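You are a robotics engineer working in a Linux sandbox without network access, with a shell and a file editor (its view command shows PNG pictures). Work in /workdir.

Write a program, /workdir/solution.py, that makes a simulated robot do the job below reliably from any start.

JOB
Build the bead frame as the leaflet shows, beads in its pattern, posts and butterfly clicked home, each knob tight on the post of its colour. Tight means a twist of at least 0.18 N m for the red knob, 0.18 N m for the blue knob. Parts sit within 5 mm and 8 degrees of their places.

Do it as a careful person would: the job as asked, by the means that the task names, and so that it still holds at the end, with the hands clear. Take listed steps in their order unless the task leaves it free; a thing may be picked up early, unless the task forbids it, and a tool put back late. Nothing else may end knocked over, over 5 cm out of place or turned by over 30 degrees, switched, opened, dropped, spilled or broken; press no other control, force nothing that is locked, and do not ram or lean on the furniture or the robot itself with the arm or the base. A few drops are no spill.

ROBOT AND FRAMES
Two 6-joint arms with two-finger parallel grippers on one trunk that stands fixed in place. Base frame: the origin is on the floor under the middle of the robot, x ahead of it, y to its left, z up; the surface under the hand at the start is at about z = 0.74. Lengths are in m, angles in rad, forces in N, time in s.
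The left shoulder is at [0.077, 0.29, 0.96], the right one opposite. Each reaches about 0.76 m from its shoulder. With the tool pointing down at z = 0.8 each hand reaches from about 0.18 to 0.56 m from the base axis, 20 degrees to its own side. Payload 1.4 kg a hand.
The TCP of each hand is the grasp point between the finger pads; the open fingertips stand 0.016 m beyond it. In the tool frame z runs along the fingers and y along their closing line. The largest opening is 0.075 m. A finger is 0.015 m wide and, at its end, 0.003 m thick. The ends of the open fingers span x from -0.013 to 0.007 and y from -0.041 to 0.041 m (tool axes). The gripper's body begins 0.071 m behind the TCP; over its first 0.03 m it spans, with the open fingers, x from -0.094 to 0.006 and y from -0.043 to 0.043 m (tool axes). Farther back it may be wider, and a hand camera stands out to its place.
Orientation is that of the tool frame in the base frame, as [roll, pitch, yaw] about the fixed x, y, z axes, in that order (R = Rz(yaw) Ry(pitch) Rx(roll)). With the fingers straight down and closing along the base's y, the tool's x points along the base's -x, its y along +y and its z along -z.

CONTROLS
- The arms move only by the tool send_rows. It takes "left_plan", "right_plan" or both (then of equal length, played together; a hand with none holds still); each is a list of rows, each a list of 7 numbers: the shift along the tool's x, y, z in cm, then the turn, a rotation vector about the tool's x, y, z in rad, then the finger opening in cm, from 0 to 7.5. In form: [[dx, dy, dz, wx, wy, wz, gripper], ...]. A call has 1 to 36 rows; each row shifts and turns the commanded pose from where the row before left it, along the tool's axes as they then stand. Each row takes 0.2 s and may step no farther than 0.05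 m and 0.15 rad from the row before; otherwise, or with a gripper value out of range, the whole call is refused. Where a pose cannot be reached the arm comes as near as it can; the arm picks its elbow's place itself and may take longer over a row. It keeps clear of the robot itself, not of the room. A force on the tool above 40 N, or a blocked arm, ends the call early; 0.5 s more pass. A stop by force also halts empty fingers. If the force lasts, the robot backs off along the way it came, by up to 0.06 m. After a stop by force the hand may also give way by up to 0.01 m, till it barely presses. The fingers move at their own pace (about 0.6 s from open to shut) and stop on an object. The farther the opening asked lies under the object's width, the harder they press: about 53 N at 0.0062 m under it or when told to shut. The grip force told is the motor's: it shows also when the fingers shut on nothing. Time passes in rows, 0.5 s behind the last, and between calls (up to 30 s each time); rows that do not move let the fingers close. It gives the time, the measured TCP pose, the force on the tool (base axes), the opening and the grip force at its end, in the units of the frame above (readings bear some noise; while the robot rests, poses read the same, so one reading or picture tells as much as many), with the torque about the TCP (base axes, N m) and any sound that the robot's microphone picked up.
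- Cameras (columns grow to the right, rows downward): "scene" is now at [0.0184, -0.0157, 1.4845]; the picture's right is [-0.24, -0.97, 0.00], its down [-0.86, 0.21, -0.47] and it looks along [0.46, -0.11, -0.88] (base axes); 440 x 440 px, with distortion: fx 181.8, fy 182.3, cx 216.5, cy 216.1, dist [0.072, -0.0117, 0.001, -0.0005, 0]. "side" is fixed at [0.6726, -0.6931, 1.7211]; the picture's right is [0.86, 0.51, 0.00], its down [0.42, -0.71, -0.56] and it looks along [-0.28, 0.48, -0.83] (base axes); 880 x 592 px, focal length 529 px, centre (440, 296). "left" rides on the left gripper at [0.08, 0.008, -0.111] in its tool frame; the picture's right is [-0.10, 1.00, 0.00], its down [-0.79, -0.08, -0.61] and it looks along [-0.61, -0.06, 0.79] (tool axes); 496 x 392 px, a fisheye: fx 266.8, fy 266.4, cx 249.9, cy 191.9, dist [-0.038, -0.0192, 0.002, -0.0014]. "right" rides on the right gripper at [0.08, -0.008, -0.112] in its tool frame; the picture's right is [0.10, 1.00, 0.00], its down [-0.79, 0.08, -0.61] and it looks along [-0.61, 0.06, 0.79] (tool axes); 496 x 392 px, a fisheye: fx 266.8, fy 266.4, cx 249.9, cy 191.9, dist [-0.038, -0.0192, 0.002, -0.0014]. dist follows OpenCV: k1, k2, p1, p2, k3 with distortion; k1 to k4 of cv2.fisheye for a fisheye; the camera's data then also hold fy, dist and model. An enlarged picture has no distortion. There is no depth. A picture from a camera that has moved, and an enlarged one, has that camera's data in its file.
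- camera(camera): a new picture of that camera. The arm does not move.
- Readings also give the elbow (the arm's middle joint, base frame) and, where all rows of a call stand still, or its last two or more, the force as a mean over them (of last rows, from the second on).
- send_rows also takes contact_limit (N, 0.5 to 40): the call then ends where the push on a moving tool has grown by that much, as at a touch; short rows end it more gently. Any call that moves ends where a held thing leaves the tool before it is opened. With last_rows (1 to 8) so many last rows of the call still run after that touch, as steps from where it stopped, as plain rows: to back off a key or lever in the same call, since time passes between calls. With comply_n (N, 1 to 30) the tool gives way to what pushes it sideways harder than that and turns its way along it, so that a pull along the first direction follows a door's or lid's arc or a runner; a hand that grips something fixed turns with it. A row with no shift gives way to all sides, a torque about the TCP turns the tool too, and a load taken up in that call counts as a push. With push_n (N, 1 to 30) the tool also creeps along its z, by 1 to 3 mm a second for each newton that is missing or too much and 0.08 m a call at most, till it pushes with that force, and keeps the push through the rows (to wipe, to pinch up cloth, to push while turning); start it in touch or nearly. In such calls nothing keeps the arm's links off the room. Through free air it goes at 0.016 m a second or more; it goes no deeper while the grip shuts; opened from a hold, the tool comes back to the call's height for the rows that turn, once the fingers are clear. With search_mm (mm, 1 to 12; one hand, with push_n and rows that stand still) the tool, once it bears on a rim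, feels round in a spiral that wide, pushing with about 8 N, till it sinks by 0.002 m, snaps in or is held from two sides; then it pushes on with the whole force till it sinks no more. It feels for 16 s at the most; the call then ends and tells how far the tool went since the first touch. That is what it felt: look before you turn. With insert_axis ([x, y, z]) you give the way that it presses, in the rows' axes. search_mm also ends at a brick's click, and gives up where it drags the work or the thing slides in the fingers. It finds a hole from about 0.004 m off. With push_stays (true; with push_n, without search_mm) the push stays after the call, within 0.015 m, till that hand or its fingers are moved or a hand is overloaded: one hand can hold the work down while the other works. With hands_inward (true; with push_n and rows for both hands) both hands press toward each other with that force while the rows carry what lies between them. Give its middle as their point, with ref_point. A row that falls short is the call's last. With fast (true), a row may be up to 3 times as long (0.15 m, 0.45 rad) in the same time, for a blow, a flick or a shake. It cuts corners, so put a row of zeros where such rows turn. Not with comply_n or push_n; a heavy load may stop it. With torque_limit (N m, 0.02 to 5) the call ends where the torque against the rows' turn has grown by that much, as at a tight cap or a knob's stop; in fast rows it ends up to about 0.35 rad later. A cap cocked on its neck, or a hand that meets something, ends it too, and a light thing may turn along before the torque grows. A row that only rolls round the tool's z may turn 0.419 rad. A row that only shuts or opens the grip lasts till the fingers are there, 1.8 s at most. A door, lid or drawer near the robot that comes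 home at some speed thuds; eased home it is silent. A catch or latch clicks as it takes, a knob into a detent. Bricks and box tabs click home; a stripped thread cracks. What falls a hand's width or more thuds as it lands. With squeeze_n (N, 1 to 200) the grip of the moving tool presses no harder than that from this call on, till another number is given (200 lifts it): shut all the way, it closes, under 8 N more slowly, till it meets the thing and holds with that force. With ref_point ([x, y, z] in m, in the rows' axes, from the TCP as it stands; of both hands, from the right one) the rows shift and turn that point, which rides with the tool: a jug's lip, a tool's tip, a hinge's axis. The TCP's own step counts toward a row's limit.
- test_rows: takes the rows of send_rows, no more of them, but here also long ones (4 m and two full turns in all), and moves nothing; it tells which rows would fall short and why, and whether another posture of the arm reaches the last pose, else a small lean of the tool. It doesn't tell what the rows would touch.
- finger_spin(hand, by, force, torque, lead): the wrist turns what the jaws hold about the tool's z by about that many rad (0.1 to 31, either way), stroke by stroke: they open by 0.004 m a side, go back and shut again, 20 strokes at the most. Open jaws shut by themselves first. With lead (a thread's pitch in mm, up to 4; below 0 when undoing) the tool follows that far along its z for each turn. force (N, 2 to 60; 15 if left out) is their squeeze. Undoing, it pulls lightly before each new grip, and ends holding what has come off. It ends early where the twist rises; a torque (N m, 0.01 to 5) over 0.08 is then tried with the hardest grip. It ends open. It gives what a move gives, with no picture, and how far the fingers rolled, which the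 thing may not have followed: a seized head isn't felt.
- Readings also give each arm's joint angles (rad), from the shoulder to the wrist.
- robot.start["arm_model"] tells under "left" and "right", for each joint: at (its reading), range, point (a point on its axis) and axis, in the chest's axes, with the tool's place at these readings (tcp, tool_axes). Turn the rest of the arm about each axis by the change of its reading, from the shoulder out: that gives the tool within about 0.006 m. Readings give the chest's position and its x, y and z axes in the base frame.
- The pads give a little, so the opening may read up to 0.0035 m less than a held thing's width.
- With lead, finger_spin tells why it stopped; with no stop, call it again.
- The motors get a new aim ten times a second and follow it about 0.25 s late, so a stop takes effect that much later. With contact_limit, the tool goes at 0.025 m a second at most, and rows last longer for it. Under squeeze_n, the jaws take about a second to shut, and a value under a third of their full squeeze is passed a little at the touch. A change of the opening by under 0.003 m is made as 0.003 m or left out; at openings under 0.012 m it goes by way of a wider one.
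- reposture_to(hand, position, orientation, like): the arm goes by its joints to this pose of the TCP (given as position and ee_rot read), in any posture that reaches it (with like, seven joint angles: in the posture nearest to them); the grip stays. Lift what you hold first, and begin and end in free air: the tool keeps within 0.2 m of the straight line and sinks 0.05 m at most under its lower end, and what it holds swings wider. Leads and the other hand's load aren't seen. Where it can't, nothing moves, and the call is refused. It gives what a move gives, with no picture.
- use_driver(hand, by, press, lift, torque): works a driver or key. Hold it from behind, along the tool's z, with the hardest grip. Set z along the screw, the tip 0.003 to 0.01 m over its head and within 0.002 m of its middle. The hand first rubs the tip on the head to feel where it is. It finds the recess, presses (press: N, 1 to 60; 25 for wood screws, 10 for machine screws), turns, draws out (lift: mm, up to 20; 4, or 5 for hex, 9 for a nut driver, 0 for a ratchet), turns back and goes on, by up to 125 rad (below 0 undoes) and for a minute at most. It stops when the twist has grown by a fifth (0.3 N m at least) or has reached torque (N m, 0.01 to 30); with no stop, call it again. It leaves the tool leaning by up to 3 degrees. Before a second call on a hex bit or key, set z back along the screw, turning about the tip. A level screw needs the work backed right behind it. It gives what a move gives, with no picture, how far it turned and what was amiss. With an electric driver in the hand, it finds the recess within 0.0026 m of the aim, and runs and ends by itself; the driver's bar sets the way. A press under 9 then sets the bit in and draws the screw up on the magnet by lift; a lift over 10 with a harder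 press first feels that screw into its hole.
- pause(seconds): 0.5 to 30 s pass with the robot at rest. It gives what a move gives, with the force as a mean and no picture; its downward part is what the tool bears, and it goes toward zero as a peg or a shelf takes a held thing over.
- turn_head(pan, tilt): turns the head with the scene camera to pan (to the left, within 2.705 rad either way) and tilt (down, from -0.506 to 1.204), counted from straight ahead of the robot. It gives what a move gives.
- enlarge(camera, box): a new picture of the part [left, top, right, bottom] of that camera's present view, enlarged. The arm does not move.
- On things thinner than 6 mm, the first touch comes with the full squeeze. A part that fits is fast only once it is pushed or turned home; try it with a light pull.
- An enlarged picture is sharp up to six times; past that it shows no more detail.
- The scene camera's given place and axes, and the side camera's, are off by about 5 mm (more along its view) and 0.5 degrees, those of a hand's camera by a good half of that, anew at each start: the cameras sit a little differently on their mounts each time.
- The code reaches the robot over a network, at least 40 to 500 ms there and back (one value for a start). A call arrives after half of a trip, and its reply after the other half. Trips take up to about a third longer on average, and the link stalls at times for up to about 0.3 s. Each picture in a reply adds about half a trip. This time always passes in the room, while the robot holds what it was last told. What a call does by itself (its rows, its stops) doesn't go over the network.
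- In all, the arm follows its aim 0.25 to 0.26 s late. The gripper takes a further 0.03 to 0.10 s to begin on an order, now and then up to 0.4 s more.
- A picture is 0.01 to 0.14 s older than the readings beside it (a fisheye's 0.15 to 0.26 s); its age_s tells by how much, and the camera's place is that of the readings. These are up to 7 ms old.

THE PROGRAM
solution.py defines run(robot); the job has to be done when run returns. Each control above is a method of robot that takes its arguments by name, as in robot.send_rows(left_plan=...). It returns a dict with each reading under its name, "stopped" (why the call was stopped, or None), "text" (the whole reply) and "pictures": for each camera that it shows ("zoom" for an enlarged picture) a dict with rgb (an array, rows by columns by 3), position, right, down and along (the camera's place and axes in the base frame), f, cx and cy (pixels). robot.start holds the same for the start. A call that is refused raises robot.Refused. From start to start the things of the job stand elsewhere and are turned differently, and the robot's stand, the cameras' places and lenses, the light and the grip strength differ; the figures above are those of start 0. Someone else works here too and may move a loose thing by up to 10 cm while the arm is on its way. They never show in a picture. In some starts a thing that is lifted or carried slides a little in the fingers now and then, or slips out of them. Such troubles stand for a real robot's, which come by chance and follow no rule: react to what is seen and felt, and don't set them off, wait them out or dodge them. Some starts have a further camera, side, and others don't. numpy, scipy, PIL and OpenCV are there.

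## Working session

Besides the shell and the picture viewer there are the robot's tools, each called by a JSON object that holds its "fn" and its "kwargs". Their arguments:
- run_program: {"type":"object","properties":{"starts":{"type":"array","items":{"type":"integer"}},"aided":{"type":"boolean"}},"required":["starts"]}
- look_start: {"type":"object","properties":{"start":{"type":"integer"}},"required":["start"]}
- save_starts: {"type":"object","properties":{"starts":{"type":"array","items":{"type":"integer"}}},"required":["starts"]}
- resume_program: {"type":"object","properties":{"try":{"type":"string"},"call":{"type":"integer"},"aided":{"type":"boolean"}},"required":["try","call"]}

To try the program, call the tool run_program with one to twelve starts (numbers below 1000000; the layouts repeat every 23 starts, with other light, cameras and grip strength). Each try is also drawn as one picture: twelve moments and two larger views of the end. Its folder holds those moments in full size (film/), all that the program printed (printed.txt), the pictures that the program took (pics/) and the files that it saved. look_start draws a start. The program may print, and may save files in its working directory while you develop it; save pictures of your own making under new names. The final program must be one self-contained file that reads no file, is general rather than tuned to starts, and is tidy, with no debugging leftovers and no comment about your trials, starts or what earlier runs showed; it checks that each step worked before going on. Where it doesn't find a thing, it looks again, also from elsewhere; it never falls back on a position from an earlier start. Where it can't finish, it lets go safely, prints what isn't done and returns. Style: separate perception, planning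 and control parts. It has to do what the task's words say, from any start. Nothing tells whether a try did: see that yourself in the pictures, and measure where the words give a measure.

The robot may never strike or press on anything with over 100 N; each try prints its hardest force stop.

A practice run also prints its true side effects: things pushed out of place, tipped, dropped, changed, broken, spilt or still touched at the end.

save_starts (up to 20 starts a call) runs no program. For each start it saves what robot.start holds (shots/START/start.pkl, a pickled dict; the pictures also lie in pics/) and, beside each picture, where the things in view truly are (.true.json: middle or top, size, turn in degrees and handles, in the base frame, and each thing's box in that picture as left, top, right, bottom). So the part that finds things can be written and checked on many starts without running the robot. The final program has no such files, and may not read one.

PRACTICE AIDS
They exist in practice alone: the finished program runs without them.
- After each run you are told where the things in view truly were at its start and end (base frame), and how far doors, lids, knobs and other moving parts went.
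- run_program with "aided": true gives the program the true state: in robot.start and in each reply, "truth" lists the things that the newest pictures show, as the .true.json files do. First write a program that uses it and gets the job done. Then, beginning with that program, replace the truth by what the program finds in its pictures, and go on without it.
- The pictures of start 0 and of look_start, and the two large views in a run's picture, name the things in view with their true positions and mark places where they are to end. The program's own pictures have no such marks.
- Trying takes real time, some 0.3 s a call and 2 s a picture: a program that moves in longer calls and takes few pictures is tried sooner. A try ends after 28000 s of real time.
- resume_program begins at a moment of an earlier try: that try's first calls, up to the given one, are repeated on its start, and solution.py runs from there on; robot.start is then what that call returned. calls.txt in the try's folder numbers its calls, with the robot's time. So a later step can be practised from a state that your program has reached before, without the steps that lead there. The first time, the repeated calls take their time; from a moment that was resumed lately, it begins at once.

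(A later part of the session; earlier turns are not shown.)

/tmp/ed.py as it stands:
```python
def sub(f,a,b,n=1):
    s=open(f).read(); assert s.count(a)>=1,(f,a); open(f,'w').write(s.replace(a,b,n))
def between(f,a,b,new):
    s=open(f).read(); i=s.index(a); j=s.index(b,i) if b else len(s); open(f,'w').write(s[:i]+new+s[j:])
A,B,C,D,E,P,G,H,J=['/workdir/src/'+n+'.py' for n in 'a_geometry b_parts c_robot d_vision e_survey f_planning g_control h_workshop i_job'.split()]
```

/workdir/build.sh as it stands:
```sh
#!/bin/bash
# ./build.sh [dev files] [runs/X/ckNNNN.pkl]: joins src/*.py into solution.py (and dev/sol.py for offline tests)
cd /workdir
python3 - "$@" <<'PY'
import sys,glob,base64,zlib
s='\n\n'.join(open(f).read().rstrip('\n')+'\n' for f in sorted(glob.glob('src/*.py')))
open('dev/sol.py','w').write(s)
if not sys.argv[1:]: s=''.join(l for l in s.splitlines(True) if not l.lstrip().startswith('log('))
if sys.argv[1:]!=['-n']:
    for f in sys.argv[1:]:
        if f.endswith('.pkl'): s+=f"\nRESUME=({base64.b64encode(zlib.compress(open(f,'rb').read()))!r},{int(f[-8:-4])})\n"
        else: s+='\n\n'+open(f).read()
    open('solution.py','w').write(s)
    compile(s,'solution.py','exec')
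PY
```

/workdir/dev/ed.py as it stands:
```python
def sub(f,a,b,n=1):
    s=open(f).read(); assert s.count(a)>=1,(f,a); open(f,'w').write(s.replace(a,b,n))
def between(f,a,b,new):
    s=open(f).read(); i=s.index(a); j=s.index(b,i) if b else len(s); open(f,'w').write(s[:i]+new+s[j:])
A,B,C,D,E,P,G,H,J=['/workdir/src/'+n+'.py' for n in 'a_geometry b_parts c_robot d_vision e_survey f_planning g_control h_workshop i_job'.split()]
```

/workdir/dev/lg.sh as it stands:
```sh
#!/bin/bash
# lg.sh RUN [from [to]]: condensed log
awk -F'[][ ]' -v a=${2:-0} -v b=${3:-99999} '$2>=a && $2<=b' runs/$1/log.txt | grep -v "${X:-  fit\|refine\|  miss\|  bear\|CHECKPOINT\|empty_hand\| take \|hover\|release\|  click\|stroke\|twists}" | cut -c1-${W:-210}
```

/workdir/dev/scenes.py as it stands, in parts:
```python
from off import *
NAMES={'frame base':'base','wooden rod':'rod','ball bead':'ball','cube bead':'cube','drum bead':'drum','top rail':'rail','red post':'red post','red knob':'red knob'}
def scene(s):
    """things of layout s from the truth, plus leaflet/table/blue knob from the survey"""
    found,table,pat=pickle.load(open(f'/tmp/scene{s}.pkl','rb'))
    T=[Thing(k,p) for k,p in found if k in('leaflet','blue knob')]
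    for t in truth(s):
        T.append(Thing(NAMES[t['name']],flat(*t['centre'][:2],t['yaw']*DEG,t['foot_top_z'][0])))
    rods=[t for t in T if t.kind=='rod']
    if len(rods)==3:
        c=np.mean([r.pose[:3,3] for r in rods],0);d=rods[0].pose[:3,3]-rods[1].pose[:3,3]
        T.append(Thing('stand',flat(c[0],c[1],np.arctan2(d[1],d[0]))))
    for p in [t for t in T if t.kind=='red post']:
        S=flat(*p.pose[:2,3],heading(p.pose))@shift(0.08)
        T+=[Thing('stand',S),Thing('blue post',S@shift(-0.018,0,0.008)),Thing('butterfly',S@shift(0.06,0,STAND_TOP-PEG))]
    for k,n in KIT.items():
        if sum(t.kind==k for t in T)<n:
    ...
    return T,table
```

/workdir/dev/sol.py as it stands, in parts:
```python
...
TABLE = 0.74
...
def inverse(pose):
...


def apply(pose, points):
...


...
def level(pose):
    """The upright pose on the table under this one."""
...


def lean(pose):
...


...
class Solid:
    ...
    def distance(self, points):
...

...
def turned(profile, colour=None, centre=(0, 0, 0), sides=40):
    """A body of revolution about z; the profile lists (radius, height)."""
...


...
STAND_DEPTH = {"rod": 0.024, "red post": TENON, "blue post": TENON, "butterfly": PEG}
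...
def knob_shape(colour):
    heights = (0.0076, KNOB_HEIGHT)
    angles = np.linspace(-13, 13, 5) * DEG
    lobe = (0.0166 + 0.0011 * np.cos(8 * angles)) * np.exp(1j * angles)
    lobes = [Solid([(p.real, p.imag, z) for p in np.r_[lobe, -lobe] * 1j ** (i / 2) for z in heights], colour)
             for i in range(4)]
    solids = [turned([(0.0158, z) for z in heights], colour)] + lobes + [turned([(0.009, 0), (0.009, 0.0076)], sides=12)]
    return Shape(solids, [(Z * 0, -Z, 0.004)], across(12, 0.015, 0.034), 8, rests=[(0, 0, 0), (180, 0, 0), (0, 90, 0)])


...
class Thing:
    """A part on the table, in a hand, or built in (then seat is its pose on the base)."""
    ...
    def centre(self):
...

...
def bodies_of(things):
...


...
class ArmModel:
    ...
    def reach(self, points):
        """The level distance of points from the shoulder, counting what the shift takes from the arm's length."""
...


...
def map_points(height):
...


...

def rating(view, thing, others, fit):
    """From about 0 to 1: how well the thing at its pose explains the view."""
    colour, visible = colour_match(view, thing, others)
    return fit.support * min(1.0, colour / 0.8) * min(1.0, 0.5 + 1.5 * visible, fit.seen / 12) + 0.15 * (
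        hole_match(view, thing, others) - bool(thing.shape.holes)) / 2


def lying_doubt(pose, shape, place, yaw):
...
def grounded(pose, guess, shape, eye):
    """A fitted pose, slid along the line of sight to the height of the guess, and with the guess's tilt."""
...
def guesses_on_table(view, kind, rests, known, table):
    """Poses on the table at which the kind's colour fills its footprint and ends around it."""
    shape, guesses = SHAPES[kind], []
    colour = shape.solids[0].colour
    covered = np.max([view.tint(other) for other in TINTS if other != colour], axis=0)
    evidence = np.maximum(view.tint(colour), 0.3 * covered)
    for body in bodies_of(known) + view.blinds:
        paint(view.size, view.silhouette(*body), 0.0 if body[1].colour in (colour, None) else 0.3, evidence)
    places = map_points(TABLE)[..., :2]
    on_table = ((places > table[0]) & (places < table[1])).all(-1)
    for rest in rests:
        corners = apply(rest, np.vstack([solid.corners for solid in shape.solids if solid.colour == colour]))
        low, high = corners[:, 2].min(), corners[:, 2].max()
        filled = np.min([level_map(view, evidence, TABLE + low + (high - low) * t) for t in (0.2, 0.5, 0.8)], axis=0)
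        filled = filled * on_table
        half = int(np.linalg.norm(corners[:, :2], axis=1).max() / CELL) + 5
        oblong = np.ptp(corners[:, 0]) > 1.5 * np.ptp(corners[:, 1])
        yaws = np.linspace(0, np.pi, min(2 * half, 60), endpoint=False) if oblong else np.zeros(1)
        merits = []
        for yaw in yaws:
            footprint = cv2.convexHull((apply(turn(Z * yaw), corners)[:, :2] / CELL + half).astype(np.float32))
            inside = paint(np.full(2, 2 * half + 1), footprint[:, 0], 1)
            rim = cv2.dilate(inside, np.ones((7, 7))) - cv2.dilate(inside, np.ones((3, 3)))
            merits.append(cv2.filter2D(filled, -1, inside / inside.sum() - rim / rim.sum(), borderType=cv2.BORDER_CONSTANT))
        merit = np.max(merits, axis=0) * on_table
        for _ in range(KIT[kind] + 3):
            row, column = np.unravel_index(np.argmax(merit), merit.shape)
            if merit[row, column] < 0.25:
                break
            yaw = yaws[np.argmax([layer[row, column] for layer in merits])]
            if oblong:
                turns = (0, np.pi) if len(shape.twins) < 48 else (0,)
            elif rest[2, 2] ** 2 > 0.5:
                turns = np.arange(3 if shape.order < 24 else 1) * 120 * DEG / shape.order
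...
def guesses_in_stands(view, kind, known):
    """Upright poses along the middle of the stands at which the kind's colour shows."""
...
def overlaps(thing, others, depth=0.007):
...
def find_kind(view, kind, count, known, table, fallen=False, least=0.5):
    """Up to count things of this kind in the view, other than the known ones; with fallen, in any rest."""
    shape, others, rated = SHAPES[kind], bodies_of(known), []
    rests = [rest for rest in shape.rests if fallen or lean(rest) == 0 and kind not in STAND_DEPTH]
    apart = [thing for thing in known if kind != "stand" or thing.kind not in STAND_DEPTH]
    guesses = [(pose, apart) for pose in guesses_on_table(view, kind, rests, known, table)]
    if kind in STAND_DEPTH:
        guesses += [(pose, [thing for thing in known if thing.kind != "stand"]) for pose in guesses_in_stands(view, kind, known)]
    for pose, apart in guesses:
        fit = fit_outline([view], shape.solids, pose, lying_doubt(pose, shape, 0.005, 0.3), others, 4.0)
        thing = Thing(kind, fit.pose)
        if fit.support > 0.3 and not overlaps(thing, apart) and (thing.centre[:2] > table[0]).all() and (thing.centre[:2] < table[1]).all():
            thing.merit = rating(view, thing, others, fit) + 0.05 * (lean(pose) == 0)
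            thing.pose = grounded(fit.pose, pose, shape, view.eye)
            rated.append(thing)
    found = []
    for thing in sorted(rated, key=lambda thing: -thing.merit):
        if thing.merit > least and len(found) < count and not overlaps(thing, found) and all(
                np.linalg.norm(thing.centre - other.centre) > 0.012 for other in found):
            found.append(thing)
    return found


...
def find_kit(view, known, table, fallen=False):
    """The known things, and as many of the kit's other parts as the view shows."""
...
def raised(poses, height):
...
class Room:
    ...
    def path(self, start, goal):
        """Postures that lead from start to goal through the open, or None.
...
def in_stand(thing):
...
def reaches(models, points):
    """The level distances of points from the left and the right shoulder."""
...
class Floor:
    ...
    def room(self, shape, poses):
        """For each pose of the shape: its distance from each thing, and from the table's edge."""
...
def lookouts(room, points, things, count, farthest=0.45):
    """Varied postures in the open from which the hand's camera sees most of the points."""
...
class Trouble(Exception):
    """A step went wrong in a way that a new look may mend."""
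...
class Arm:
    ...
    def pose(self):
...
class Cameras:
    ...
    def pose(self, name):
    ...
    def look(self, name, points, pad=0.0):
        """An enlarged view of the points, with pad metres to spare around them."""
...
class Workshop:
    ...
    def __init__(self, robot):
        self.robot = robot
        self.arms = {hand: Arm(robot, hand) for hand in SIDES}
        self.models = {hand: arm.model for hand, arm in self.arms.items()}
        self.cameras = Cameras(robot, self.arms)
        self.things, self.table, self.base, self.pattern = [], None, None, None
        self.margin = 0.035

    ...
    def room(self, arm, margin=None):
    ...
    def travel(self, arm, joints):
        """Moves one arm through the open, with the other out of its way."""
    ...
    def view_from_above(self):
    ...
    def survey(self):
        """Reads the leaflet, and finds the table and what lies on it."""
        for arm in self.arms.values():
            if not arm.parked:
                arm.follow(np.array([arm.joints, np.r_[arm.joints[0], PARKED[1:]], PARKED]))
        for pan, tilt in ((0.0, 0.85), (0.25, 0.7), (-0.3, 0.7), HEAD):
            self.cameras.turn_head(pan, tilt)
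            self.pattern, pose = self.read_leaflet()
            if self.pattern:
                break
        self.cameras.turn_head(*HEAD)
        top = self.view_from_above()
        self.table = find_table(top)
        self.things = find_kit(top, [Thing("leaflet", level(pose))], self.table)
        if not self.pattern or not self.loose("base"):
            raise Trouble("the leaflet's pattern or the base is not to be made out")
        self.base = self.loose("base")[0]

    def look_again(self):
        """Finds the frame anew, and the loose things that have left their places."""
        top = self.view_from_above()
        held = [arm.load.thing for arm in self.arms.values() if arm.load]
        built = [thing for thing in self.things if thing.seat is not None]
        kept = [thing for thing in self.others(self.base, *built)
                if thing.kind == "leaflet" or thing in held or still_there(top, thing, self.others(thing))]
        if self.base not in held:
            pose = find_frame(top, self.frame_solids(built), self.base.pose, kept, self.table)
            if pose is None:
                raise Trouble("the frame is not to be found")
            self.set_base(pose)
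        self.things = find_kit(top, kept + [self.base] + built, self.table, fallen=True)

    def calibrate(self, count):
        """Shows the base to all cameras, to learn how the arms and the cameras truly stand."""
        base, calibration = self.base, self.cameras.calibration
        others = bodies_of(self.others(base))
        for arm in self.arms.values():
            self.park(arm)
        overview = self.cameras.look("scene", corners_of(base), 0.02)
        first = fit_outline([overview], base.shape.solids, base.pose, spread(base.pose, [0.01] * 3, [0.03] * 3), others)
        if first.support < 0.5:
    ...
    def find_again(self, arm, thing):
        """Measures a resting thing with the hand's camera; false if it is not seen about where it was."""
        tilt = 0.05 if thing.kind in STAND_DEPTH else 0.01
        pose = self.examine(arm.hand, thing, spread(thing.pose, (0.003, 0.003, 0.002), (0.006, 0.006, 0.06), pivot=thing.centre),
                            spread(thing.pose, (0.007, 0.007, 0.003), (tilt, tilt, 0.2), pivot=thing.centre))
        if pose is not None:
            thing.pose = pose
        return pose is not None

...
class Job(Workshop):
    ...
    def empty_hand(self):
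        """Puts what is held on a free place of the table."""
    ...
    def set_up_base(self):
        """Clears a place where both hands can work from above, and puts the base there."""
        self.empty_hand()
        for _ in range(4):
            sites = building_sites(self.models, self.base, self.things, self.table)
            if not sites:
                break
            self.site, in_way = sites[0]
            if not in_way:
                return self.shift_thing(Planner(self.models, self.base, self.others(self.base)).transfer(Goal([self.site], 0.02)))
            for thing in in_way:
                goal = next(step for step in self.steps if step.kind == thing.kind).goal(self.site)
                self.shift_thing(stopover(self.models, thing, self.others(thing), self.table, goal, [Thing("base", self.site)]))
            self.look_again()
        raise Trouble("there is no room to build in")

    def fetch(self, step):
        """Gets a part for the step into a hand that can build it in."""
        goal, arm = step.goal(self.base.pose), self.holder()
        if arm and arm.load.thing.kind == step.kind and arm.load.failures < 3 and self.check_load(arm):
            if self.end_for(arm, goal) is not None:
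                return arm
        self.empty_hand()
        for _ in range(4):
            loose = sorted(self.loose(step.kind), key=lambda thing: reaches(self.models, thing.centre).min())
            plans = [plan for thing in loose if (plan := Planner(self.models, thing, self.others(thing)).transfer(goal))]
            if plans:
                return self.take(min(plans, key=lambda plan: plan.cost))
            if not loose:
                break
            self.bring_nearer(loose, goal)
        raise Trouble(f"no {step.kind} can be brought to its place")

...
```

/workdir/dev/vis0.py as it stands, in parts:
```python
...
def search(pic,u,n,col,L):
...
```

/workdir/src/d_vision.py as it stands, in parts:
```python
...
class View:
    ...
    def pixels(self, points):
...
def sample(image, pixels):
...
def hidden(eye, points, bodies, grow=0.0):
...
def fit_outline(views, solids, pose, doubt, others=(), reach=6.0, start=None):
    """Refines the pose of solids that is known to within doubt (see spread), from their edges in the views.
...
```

```bash
cd /workdir && for r in runs/03[5689]_start*; do echo "== $r: $(grep -c BUILD $r/log.txt) $(tail -n 3 $r/log.txt | grep PRINT | cut -c1-110 | tr '\n' ' ')"; grep "gone" $r/log.txt | sed 's/.*base \[/[/' | awk '{printf "%s ", $0} END {print ""}' | sed 's/ \+/ /g' | cut -c1-330; done
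```

```text
== runs/035_start48: 24 [1400 1688s] PRINT Not built in: butterfly. 
[ 0.3976 -0.2296] -2.5 [ 0.3784 -0.291 ] -93.2 [ 0.3845 -0.2969] -91.0 [ 0.3845 -0.2969] -90.9 [ 0.3845 -0.2969] -91.0 [ 0.3845 -0.2969] -90.9 [ 0.3845 -0.2969] -90.9 
== runs/035_start49: 6 [368 529s] PRINT Trouble: there is no place to put the rod. [369 536s] PRINT Not built in: rod, rod, rod, ball, cube, drum, drum, ball, cube, cube, drum, ball, red post,  
[ 0.4887 -0.0182] 98.2 [0.3306 0.0063] 90.2 [0.3306 0.0063] 90.2 [0.3306 0.0063] 90.2 [0.3306 0.0064] 90.2 [0.3306 0.0063] 90.2 
== runs/035_start59: 21 [937 1247s] PRINT Not built in: red knob, blue knob, butterfly. 
[ 0.5185 -0.1072] -90.2 [0.3201 0.0501] -90.3 [0.3201 0.0501] -90.3 [0.3201 0.0501] -90.3 [0.3201 0.0501] -90.3 [0.3201 0.0501] -90.3 
== runs/035_start66: 21 [1621 1690s] PRINT The bead frame is built. 
[ 0.5005 -0.0043] -90.2 [0.3322 0.005 ] -90.3 [0.3323 0.0049] -90.3 [0.3323 0.0049] -90.3 
== runs/036_start24: 20 [1516 1956s] PRINT The bead frame is built. 
[ 0.5304 -0.1143] 81.6 [0.3203 0.0184] 90.3 [0.3203 0.0183] 90.3 
== runs/036_start32: 11 [688 836s] PRINT Not built in: cube, drum, ball, red post, blue post, rail, red knob, blue knob, butterfly. 
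[ 0.5317 -0.1576] -91.7 [ 0.5318 -0.1577] -91.7 [ 0.5317 -0.1576] -91.7 [0.3292 0.0652] -89.8 
== runs/036_start34: 13 [679 722s] PRINT Not built in: drum, ball, red post, blue post, rail, red knob, blue knob, butterfly. 
[ 0.5201 -0.0852] -96.2 [0.3398 0.0343] -89.9 [0.3398 0.0342] -89.9 
== runs/036_start61: 0 [102 128s] PRINT Not built in: rod, rod, rod, ball, cube, drum, drum, ball, cube, cube, drum, ball, red post,  
[ 0.4698 -0.0767] 89.1 [ 0.4698 -0.0767] 89.1 [ 0.4698 -0.0767] 89.1 [ 0.4698 -0.0767] 89.1 [ 0.4698 -0.0767] 89.1 [ 0.4698 -0.0767] 89.1 
== runs/038_start71: 23 [1376 1686s] PRINT Not built in: butterfly. 
[ 0.3976 -0.2295] -2.7 [ 0.3767 -0.2936] -91.9 [ 0.3768 -0.2936] -91.8 [ 0.3754 -0.2932] -91.7 [ 0.3755 -0.2932] -91.7 [ 0.3755 -0.2932] -91.8 
== runs/038_start74: 24 [2088 2546s] PRINT Not built in: butterfly. 
[ 0.5002 -0.1563] -89.9 [ 0.5001 -0.1562] -89.9 [0.3393 0.0059] -89.7 [0.3514 0.0047] -92.5 [0.3547 0.018 ] -92.6 [0.359 0.0323] -92.7 [0.3592 0.0331] -92.8 [0.3596 0.0341] -92.8 
== runs/038_start76: 28 [1055 1289s] PRINT Not built in: red knob, blue knob, butterfly. 
[ 0.4656 -0.1158] -90.9 [ 0.4657 -0.1159] -90.9 [ 0.3523 -0.3384] -104.8 [ 0.2645 -0.3349] -91.8 [ 0.2643 -0.3346] -91.7 [ 0.2643 -0.3347] -91.7 [ 0.2643 -0.3347] -91.7 [ 0.2643 -0.3347] -91.7 [ 0.2643 -0.3347] -91.7 [ 0.2624 -0.3357] -92.0 [ 0.2623 -0.3357] -92.0 [ 0.2623 -0.3357] -92.0 [ 0.2623 -0.3357] -92.0 [ 0.2623 -0.3357]
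== runs/038_start77: 24 [1616 2023s] PRINT Not built in: butterfly. 
[ 0.2969 -0.3594] 92.8 [ 0.2969 -0.3594] 92.8 [ 0.3549 -0.3423] 94.9 [ 0.365 -0.3351] 90.8 [ 0.3651 -0.3351] 90.8 [ 0.3651 -0.3351] 90.8 [ 0.365 -0.3351] 90.8 [ 0.3651 -0.3351] 90.8 
== runs/038_start79: 20 [1346 1676s] PRINT The bead frame is built. 
[ 0.4793 -0.146 ] -92.8 [ 0.4792 -0.1461] -92.8 [ 0.2785 -0.3179] -90.1 [ 0.2779 -0.318 ] -90.1 
== runs/038_start80: 22 [1518 2559s] PRINT The bead frame is built. 
[ 0.5197 -0.084 ] -96.1 [ 0.5197 -0.084 ] -96.2 [0.3306 0.0188] -89.9 [0.3306 0.0191] -90.1 [0.3305 0.0191] -90.1 [0.3305 0.0191] -90.1 
== runs/038_start83: 0 [192 392s] PRINT Not built in: rod, rod, rod, ball, cube, drum, drum, ball, cube, cube, drum, ball, red post,  
[ 0.4401 -0.069 ] -92.9 [ 0.4401 -0.069 ] -92.9 [ 0.4401 -0.069 ] -92.9 [ 0.4401 -0.069 ] -92.9 [ 0.4401 -0.0689] -92.9 [ 0.4401 -0.069 ] -92.9 
== runs/038_start84: 23 [1266 1660s] PRINT Not built in: blue knob, butterfly. 
[ 0.4702 -0.0767] 89.0 [ 0.4701 -0.0767] 89.0 [ 0.4712 -0.0441] 91.8 [0.3303 0.0356] 90.0 [0.3313 0.0345] 90.4 [0.3313 0.0345] 90.4 [0.3313 0.0346] 90.4 [0.3313 0.0345] 90.4 [0.3313 0.0345] 90.4 
== runs/039_start101: 8 [659 981s] PRINT The bead frame is built. 
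[ 0.5324 -0.157 ] -91.5 [ 0.5324 -0.157 ] -91.5 [0.329 0.002] -90.0 
== runs/039_start103: 7 [677 1101s] PRINT The bead frame is built. 
[ 0.5205 -0.0864] -96.3 [ 0.5206 -0.0864] -96.3 [0.3391 0.0444] -90.2 
== runs/039_start104: 7 [386 574s] PRINT Not built in: red post, blue post, rail, red knob, blue knob, butterfly. 
[ 0.4364 -0.209 ] 14.7 [ 0.4366 -0.209 ] 14.7 [ 0.4366 -0.209 ] 14.7 [ 0.3287 -0.0249] 89.9 [ 0.3287 -0.0249] 89.9 [ 0.3287 -0.0249] 89.9 
== runs/039_start107: 7 [793 909s] PRINT The bead frame is built. 
[ 0.4702 -0.0769] 89.2 [ 0.4702 -0.0769] 89.2 [0.3394 0.0038] 90.4 [0.3394 0.0038] 90.4 
```

```bash
cd /workdir && W=170 dev/lg.sh 038_start76 | grep -v RESULT | sed -n 1,60p | cut -c1-170
```

```text
[18 17s] calibrate 
[51 118s]   calibrated 13 ('left', [-0.2, -0.1, -0.5, 0.6, -0.7, -0.5], [3.0, -0.0, -1.0]) ('right', [-0.4, 0.0, -0.2, 1.7, -1.4, -0.5], [8.0, -1.0, -2.0])
[51 118s] look_again
[60 129s]   gone [] new [] missing [] base [ 0.4656 -0.1158] -90.9
[60 129s] set_up_base
[60 129s]   plan right rail [ 0.318 -0.437  0.754] slant 5 cost 0.4 to [ 0.42 -0.64  0.74]
[75 145s] put_down right 
[90 155s] look_again
[99 160s]   gone [] new [] missing [] base [ 0.4657 -0.1159] -90.9
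[99 160s]   plan right base [ 0.466 -0.116  0.762] slant 0 cost 0.0 to [ 0.35 -0.34  0.74]
[116 182s] put_down right 
[131 190s] calibrate 
[148 271s]   calibrated 20 ('left', [-0.4, 0.0, -0.6, 0.5, -0.9, -0.6], [3.0, -1.0, -1.0]) ('right', [-0.5, 0.4, -0.3, 1.9, -1.4, -0.7], [8.0, -0.0, -4.0])
[148 271s] BUILD 0 rod
[148 271s]   plan right rod [0.393 0.12  0.827] slant 20 cost 0.3 to [ 0.369 -0.277  0.761]
[167 306s]   head view (0.0 0.4 0.9 | 0.0 -0.1 -0.0) 0.97 251.2
[187 322s] BUILD 1 rod
[187 322s]   plan right rod [0.416 0.18  0.827] slant 35 cost 0.7 to [ 0.351 -0.337  0.761]
[206 346s]   head view (0.1 0.0 -0.5 | -0.0 0.0 0.1) 0.97 272.2
[233 368s] BUILD 2 rod
[233 368s]   plan right rod [0.441 0.24  0.827] slant 50 cost 1.5 to [ 0.335 -0.401  0.761]
[254 389s]   head view (0.6 1.3 -1.1 | 0.1 0.1 -0.0) 0.97 286.2
[280 404s] BUILD 3 ball
[280 404s]   plan right ball [0.297 0.133 0.758] slant 5 cost 2.3 to [ 0.369 -0.278  0.785]
[314 441s] BUILD 4 cube
[314 441s]   plan right cube [ 0.335 -0.061  0.758] slant 5 cost 2.2 to [ 0.352 -0.339  0.784]
[345 473s] BUILD 5 drum
[345 473s]   plan right drum [0.328 0.019 0.758] slant 5 cost 2.3 to [ 0.336 -0.399  0.785]
[378 513s] BUILD 6 drum
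[378 513s]   plan right drum [0.256 0.302 0.758] slant 40 cost 2.1 to [ 0.368 -0.276  0.821]
[411 551s]   call send_rows right {'contact_limit': 14} F [-0.1, 0.2, 1.5] w 0.0405 stopped in row 4 (right hand): the force on the tool changed by as much as was asked; 
[417 553s] BUILD 7 ball
[417 553s]   plan right ball [ 0.252 -0.052  0.758] slant 0 cost 1.3 to [ 0.35  -0.339  0.819]
[450 589s] BUILD 8 cube
[450 589s]   plan left cube [0.357 0.362 0.758] slant 0 cost 0.6 to [ 0.28 -0.04  0.74]
[463 609s] put_down left 
[471 619s]   plan right cube [ 0.28  -0.039  0.76 ] slant 0 cost 1.2 to [ 0.336 -0.4    0.819]
[503 656s] BUILD 9 cube
[503 656s]   plan left cube [0.674 0.222 0.758] slant 40 cost 2.1 to [ 0.28 -0.04  0.74]
[517 674s] put_down left 
[527 686s]   plan right cube [ 0.281 -0.041  0.76 ] slant 5 cost 0.6 to [ 0.368 -0.277  0.856]
[564 728s] BUILD 10 drum
[564 728s]   plan left drum [0.574 0.398 0.758] slant 0 cost 0.6 to [ 0.3  -0.04  0.74]
[579 749s] put_down left 
[589 760s]   plan right drum [ 0.299 -0.04   0.757] slant 0 cost 0.6 to [ 0.352 -0.339  0.854]
[596 778s] PRINT Trouble: the drum is not where it was seen.
[596 778s] recover
[597 779s] look_again
[607 788s]   gone [('butterfly', [0.515, -0.511, 0.788])] new [('butterfly', [0.517, -0.511, 0.788], 0, np.float64(0.55))] missing [] base [ 0.3523 -0.3384] -104.8
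[607 788s] BUILD 10 drum
[607 788s]   plan right drum [ 0.247 -0.021  0.759] slant 1 cost 1.1 to [ 0.352 -0.338  0.854]
[639 824s] BUILD 11 ball
[639 824s]   plan right ball [0.267 0.226 0.758] slant 20 cost 1.1 to [ 0.335 -0.399  0.855]
[670 861s] BUILD 12 red post
[670 861s]   plan right red post [ 0.589 -0.389  0.842] slant 25 cost 0.4 to [ 0.386 -0.207  0.763]
[689 875s]   head view (0.7 0.8 1.3 | -0.2 0.1 0.4) 0.88 193.0
[713 891s] LEARNED [-2.2852  0.1884  5.2437]
[721 894s]   head view (-0.3 2.3 1.7 | -0.1 -0.0 0.1) 0.99 165.2
[745 914s] LEARNED [ 2.0054  0.0546 -8.    ]
[750 917s]   head view (-4.5 0.7 -2.1 | -0.1 -0.0 0.2) 0.13 134.2
```

```bash
cd /workdir/dev && cat > /tmp/e1.py <<'EOF'
from ed import *
sub(B,"""lobes + [turned([(0.009, 0), (0.009, 0.0076)], sides=12)]""","""lobes + [turned([(0.011, 0), (0.011, 0.0076)], colour)]""")
sub(H,"""        self.things, self.table, self.base, self.pattern = [], None, None, None
""","""        self.things, self.table, self.base, self.pattern, self.leaflet_seen = [], None, None, None, None
""")
sub(H,"""        self.things = find_kit(top, [Thing("leaflet", level(pose))], self.table)
""","""        self.leaflet_seen = level(pose)
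        self.things = find_kit(top, [Thing("leaflet", self.leaflet_seen)], self.table)
""")
sub(H,"""        top = self.view_from_above()
        held = [""","""        top, leaflet = self.view_from_above(), self.loose("leaflet")[0]
        correction = self.cameras.pose("scene") @ inverse(self.cameras.head)
        leaflet.pose = grounded(correction @ self.leaflet_seen, self.leaflet_seen, leaflet.shape, top.eye)
        held = [""")
sub(H,"""                if thing.kind == "leaflet" or thing in held or still_there""","""                if thing is leaflet or thing in held or still_there""")
sub(H,"""        tilt = 0.05 if thing.kind in STAND_DEPTH else 0.01
""","""        tilt = 0.05 if thing.kind in STAND_DEPTH else 0.01
        if abs(above := apply(thing.pose, thing.shape.corners)[:, 2].min() - TABLE) < 0.005 and not in_stand(thing):
            thing.pose = raised(thing.pose, -above)
""")
sub(H,"""    def calibrate(self, count):""",'''    def search(self, kind):
        """Looks for a missing part with the hands' cameras, stretch by stretch, first where the head sees least."""
        points, bodies = map_points(TABLE + 0.015)[::10, ::10].reshape(-1, 3), bodies_of(self.things)
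        free = np.min([solid.distance(apply(inverse(pose), points)) for pose, solid in bodies], axis=0) > 0.01
        points = points[free & on_table(points, self.table) & (reaches(self.models, points).min(1) < 0.75)]
        unseen = np.where(hidden(self.cameras.pose("scene")[:3, 3], points, bodies), 1, 0.05)
        near = np.linalg.norm(points[:, None] - points, axis=2) < 0.12
        for _ in range(14):
            middle = np.argmax(near @ unseen)
            arm = min(self.arms.values(), key=lambda arm: arm.model.reach(points[middle]))
            sought = points[near[middle] & (unseen > 0.3 * unseen[near[middle]].max())]
            for joints in lookouts(self.room(arm), sought, self.things, 1, 0.35):
                if self.room(arm).path(arm.joints, joints) is not None:
                    self.travel(arm, joints)
                    view = self.cameras.look(arm.hand, sought, 0.1)
                    if found := find_kind(view, kind, 1, self.things, self.table, fallen=True):
                        self.things += found
                        return
                    unseen[(sample(view.valid, view.pixels(points)) > 0.99) & ~hidden(view.eye, points, bodies + view.blinds)] *= 0.02
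            unseen[near[middle]] *= 0.4
        raise Trouble(f"no {kind} is to be found")

    def calibrate(self, count):''')
sub(E,"""    on_table = ((places > table[0]) & (places < table[1])).all(-1)
""","")
sub(E,"""        filled = filled * on_table
""","""        filled = filled * on_table(places, table)
""")
sub(E,"""        merit = np.max(merits, axis=0) * on_table
""","""        merit = np.max(merits, axis=0) * on_table(places, table)
""")
sub(E,""" and (thing.centre[:2] > table[0]).all() and (thing.centre[:2] < table[1]).all():""",""" and on_table(thing.centre, table):""")
sub(E,"""def rating(""",'''def on_table(points, table):
    return ((points[..., :2] > table[0]) & (points[..., :2] < table[1])).all(-1)


def rating(''')
sub(J,"""        self.empty_hand()
        for _ in range(4):
            loose = sorted(""","""        self.empty_hand()
        if not self.loose(step.kind):
            self.look_again()
        if not self.loose(step.kind):
            self.search(step.kind)
        for _ in range(4):
            loose = sorted(""")
sub(J,"""            if not loose:
                break
""","")
EOF
PYTHONPATH=.:$PYTHONPATH python3 /tmp/e1.py && cd .. && ./build.sh -n && cat dev/exp40.py && cat dev/mock.py | head -80
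```

```text
# reduced sequence: rods, rake far beads, posts, rake far knobs, rail, butterfly by way of a stopover
def do(s):
    s.persist(s.survey, tries=3)
    steps = building_steps(s.pattern); s.steps = steps
    s.persist(s.calibrate, 6); s.margin = 0.02
    s.persist(s.look_again); s.persist(s.set_up_base); s.persist(s.calibrate, 3)
    def far(kinds):
        for _ in range(3):
            for t in [t for t in s.things if t.kind.endswith(kinds) and t.seat is None and reaches(s.models, t.centre).min() > 0.64]:
                goal = next(k for k in steps if k.kind == t.kind).goal(s.base.pose)
                if Planner(s.models, t, s.others(t)).transfer(goal) or stopover(s.models, t, s.others(t), s.table, goal): log('GRASPABLE', t.kind, reaches(s.models, t.centre).min())
                else: log('RAKED', t.kind, s.draw_nearer(t), t.centre.round(3))
    for step in steps:
        if step.kind == 'red post': s.persist(far, ('ball', 'cube', 'drum'), tries=3)
        if step.kind == 'rail': s.persist(far, ('knob',), tries=3)
        if step.kind == 'butterfly':
            def over():
                t = s.loose('butterfly')[0]; s.empty_hand()
                if t.pose[2, 3] > TABLE + 0.008: s.bring_nearer([t], step.goal(s.base.pose))
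            s.persist(over, tries=2)
        if step.kind.endswith(('rod', 'post', 'rail', 'butterfly')): s.persist(s.build, step, tries=4)
        s.done += 1
Job.do = do
"""kinematic mock of the whole job: mock.py [-e SEED] [-j JITTER] [-v] layouts"""
from scenes import *
import sol,argparse,traceback,builtins
ap=argparse.ArgumentParser();ap.add_argument('-e',type=int,default=0);ap.add_argument('-j',type=float,default=0);ap.add_argument('-v',action='store_true')
ap.add_argument('-d',default='');ap.add_argument('-4',dest='j4',type=float);ap.add_argument('L',nargs='*',type=int);A=ap.parse_args()
PAT=[['ball','cube','drum'],['drum','ball','cube'],['cube','drum','ball']]
START=pickle.load(open('/workdir/shots/0/start.pkl','rb'));OUT=[];sol.log=lambda *a:None;sol.mm=lambda d:'';sol.traceback=traceback
class R:
    start=START
    class Refused(Exception): pass
def say(*a):
    s=' '.join(map(str,a));OUT.append('!'+s.replace('Trouble: ',''))
sol.print=say
def send(s,commands,**o):
    s.command=s.reading=commands[-1];s.width=s.opening if s.opening else getattr(s,'next_width',0)
    if s.load: s.load.thing.pose=s.pose@s.load.pose
    return {'stopped':None,s.hand+'_moment':[0,0,1]}
Arm.send=send
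def seen(w,name,solids,pose,others):
    if name=='scene': return 99
    c=w.cameras;cam=c.pose(name);P=apply(pose,np.vstack([s.bounds for s in solids]));ray=unit(unit(P-cam[:3,3]).mean(0))
    half=np.clip(np.arccos((unit(P-cam[:3,3])@ray).min())*.8+.014/np.linalg.norm(P.mean(0)-cam[:3,3]),42/267,196/267)
    x=unit(np.cross(cam[:3,1],ray));ax=np.c_[x,np.cross(ray,x),ray]
    v=View(np.zeros((496,496,3)),248/np.tan(half),(248,248),frame(cam[:3,3],ax),c.blinds(name));o=outline(v,[(pose,s) for s in solids],others+v.blinds)[0]
    return int((unit(o-cam[:3,3])@cam[:3,2]>np.cos(60*DEG)).sum()/1.5) if len(o) else 0
def measure(w,name,solids,pose,others,*a,**k):
    n=seen(w,name,solids,pose,others)
    k=next((k for k,s in SHAPES.items() if solids[0] is s.solids[0]),'?')
    if n<10 and sys._getframe(2).f_code.co_name!='aim_at_rod': OUT.append(f'(blind {k} {sys._getframe(2).f_code.co_name})')
    return pose if n>=10 else None
Workshop.measure=measure;Workshop.refine=lambda w,name,solids,pose,*a,**k:pose
Workshop.hangs=lambda *a:False;R.pause=lambda **k:None;Workshop.head_views=lambda w,t:[1];Workshop.calibrate=lambda w,n:None
Workshop.look_again=lambda w:[w.park(a) for a in w.arms.values()]
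def desc(p):
    t0=p.thing.pose@p.grasp;return f"{p.thing.kind.split()[-1][:4]}:{p.hand[0].upper()}{np.degrees(np.arccos(-t0[2,2])):.0f}"
_take=Workshop.take
def take(w,p): w.arms[p.hand].next_width=p.width-.0015;OUT.append(desc(p));return _take(w,p)
Workshop.take=take
_put=Workshop.put_down
def put(w,a,p): OUT.append(f'~({p[0,3]:.2f},{p[1,3]:.2f})');return _put(w,a,p)
Workshop.put_down=put
_dn=Workshop.draw_nearer
def dn(w,t):
    for a in w.arms.values(): a.next_width=0
    OUT.append(f'DRAG {t.kind} r{reaches(w.models,t.centre).min():.3f}');return _dn(w,t)
Workshop.draw_nearer=dn
def bear(w,aim,height,force=5): aim.arm.glide(aim.tool(max(height,aim.step.short)))
Job.bear_down=bear;Job.click_home=lambda *a:None
def screw(w,arm,step):
    for _ in range(2): w.grip_knob(arm,step.part);T=stroke(arm.model,step.part,arm.pose,-1);arm.glide(*T[::2])
    if len(T)<40: OUT.append(f'!short stroke {len(T)}')
    arm.fingers(.05);w.back_away(arm,.03);step.part.seat=step.seat;w.set_base(w.base.pose)
Job.screw_tight=screw
_go=Workshop.go
def go(w,arm,j):
    t=time.time();_go(w,arm,j)
    if time.time()-t>5: OUT.append(f'(slow path {time.time()-t:.0f})')
Workshop.go=go
def drop(w,kind,rng):
    """lays a loose part of this kind down somewhere near its way"""
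    t=w.loose(kind)[0];fl=Floor(w.others(t),w.table)
    for _ in range(500):
        u=rng.uniform();p=flat(*(u*t.centre[:2]+(1-u)*w.base.pose[:2,3]+rng.normal(size=2)*.04),rng.uniform(0,7))@t.shape.rests[rng.integers(len(t.shape.rests)>1,len(t.shape.rests))]
        r,e=fl.room(t.shape,p[None])
        if r.min()>.006 and e[0]>0: t.pose=p;OUT.append(f'DROP {kind} {t.centre[:2].round(2)}');return
def mock(s):
    OUT.clear();rng=np.random.default_rng([s,A.e]);w=Job(R);t0=time.time()
    for h,a in w.arms.items():
        e=ArmModel.EXPECTED.copy()
        if A.e: e[:6]=np.clip(rng.normal(size=6),-2,2)*np.array([.3,.3,.4,2.6,1.5,1.8])*DEG
        if A.j4 is not None: e[3]=A.j4*DEG
        a.model.set_errors(e);a.reading=a.command=a.model.reading(PARKED.copy())
    def survey():
        w.things,w.table=scene(s);w.pattern=PAT;w.base=w.loose('base')[0]
        if A.j:
            d=frame(np.r_[rng.normal(size=2)*A.j*(0.5,1),0])
            for t in w.things: t.pose=d@t.pose
            w.table=w.table+d[:2,3]
    w.survey=survey
    if A.d:
```

```bash
cd /workdir/dev && cat > /tmp/e1.py <<'EOF'
from ed import *
sub(H,"""        if abs(above := apply(thing.pose, thing.shape.corners)[:, 2].min() - TABLE) < 0.005 and not in_stand(thing):
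            thing.pose = raised(thing.pose, -above)
""","""        if thing.seat is None and not in_stand(thing):
            thing.pose = raised(thing.pose, TABLE - apply(thing.pose, thing.shape.corners)[:, 2].min())
""")
EOF
PYTHONPATH=.:$PYTHONPATH python3 /tmp/e1.py && cd .. && ./build.sh dev/hooks.py && cd dev && export OMP_NUM_THREADS=1 && (PYTHONPATH=.:$PYTHONPATH python3 mock.py 15 9 2>&1 | cut -c1-700 & PYTHONPATH=.:$PYTHONPATH python3 sv.py 104 79 107 48 1 40; wait)
```

```text
104 [] 7s
79 ['red knob MISSING'] 7s
107 [] 8s
48 ['blue post MISSING'] 9s
1 ['stand 0.54', 'butterfly 0.50'] 9s
40 ['butterfly 0.53'] 9s
15 OK [3, 3] site(0.33,0.04,90) moves 7 ['(blind rod find_again)', '(blind base sight)', 'DRAG blue knob r0.691'] 45s
9 OK [3, 3] site(0.34,0.01,-90) moves 6 ['(blind rod check_load) x2', 'DRAG cube r0.710'] 45s
```

```bash
cd /workdir/dev && cat > /tmp/e1.py <<'EOF'
from ed import *
between(E,"""    apart = [thing for thing in known if kind != "stand\"""","""    found = []
    for thing in sorted(rated""",'''    apart = [thing for thing in known if kind != "stand" or thing.kind not in STAND_DEPTH]
    guesses = [(pose, apart, 0.05 * (lean(pose) == 0)) for pose in guesses_on_table(view, kind, rests, known, table)]
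    if kind in STAND_DEPTH:
        apart = [thing for thing in known if thing.kind != "stand"]
        guesses += [(pose, apart, 0.05 if kind == "rod" else 0.2) for pose in guesses_in_stands(view, kind, known)]
    for pose, apart, likelihood in guesses:
        fit = fit_outline([view], shape.solids, pose, lying_doubt(pose, shape, 0.005, 0.3), others, 4.0)
        thing = Thing(kind, fit.pose)
        if fit.support > 0.3 and on_table(thing.centre, table) and not overlaps(thing, apart):
            thing.merit = rating(view, thing, others, fit) + likelihood
            thing.pose = grounded(fit.pose, pose, shape, view.eye)
            rated.append(thing)
''')
EOF
PYTHONPATH=.:$PYTHONPATH python3 /tmp/e1.py && cd .. && ./build.sh dev/hooks.py && cd dev && export OMP_NUM_THREADS=1 && PYTHONPATH=.:$PYTHONPATH python3 sv.py 48 1 40 74; cd ..
```

```text
48 ['blue post off 23 dz 0'] 7s
1 [] 8s
40 [] 10s
74 ['blue post off 32 dz 0'] 8s
```

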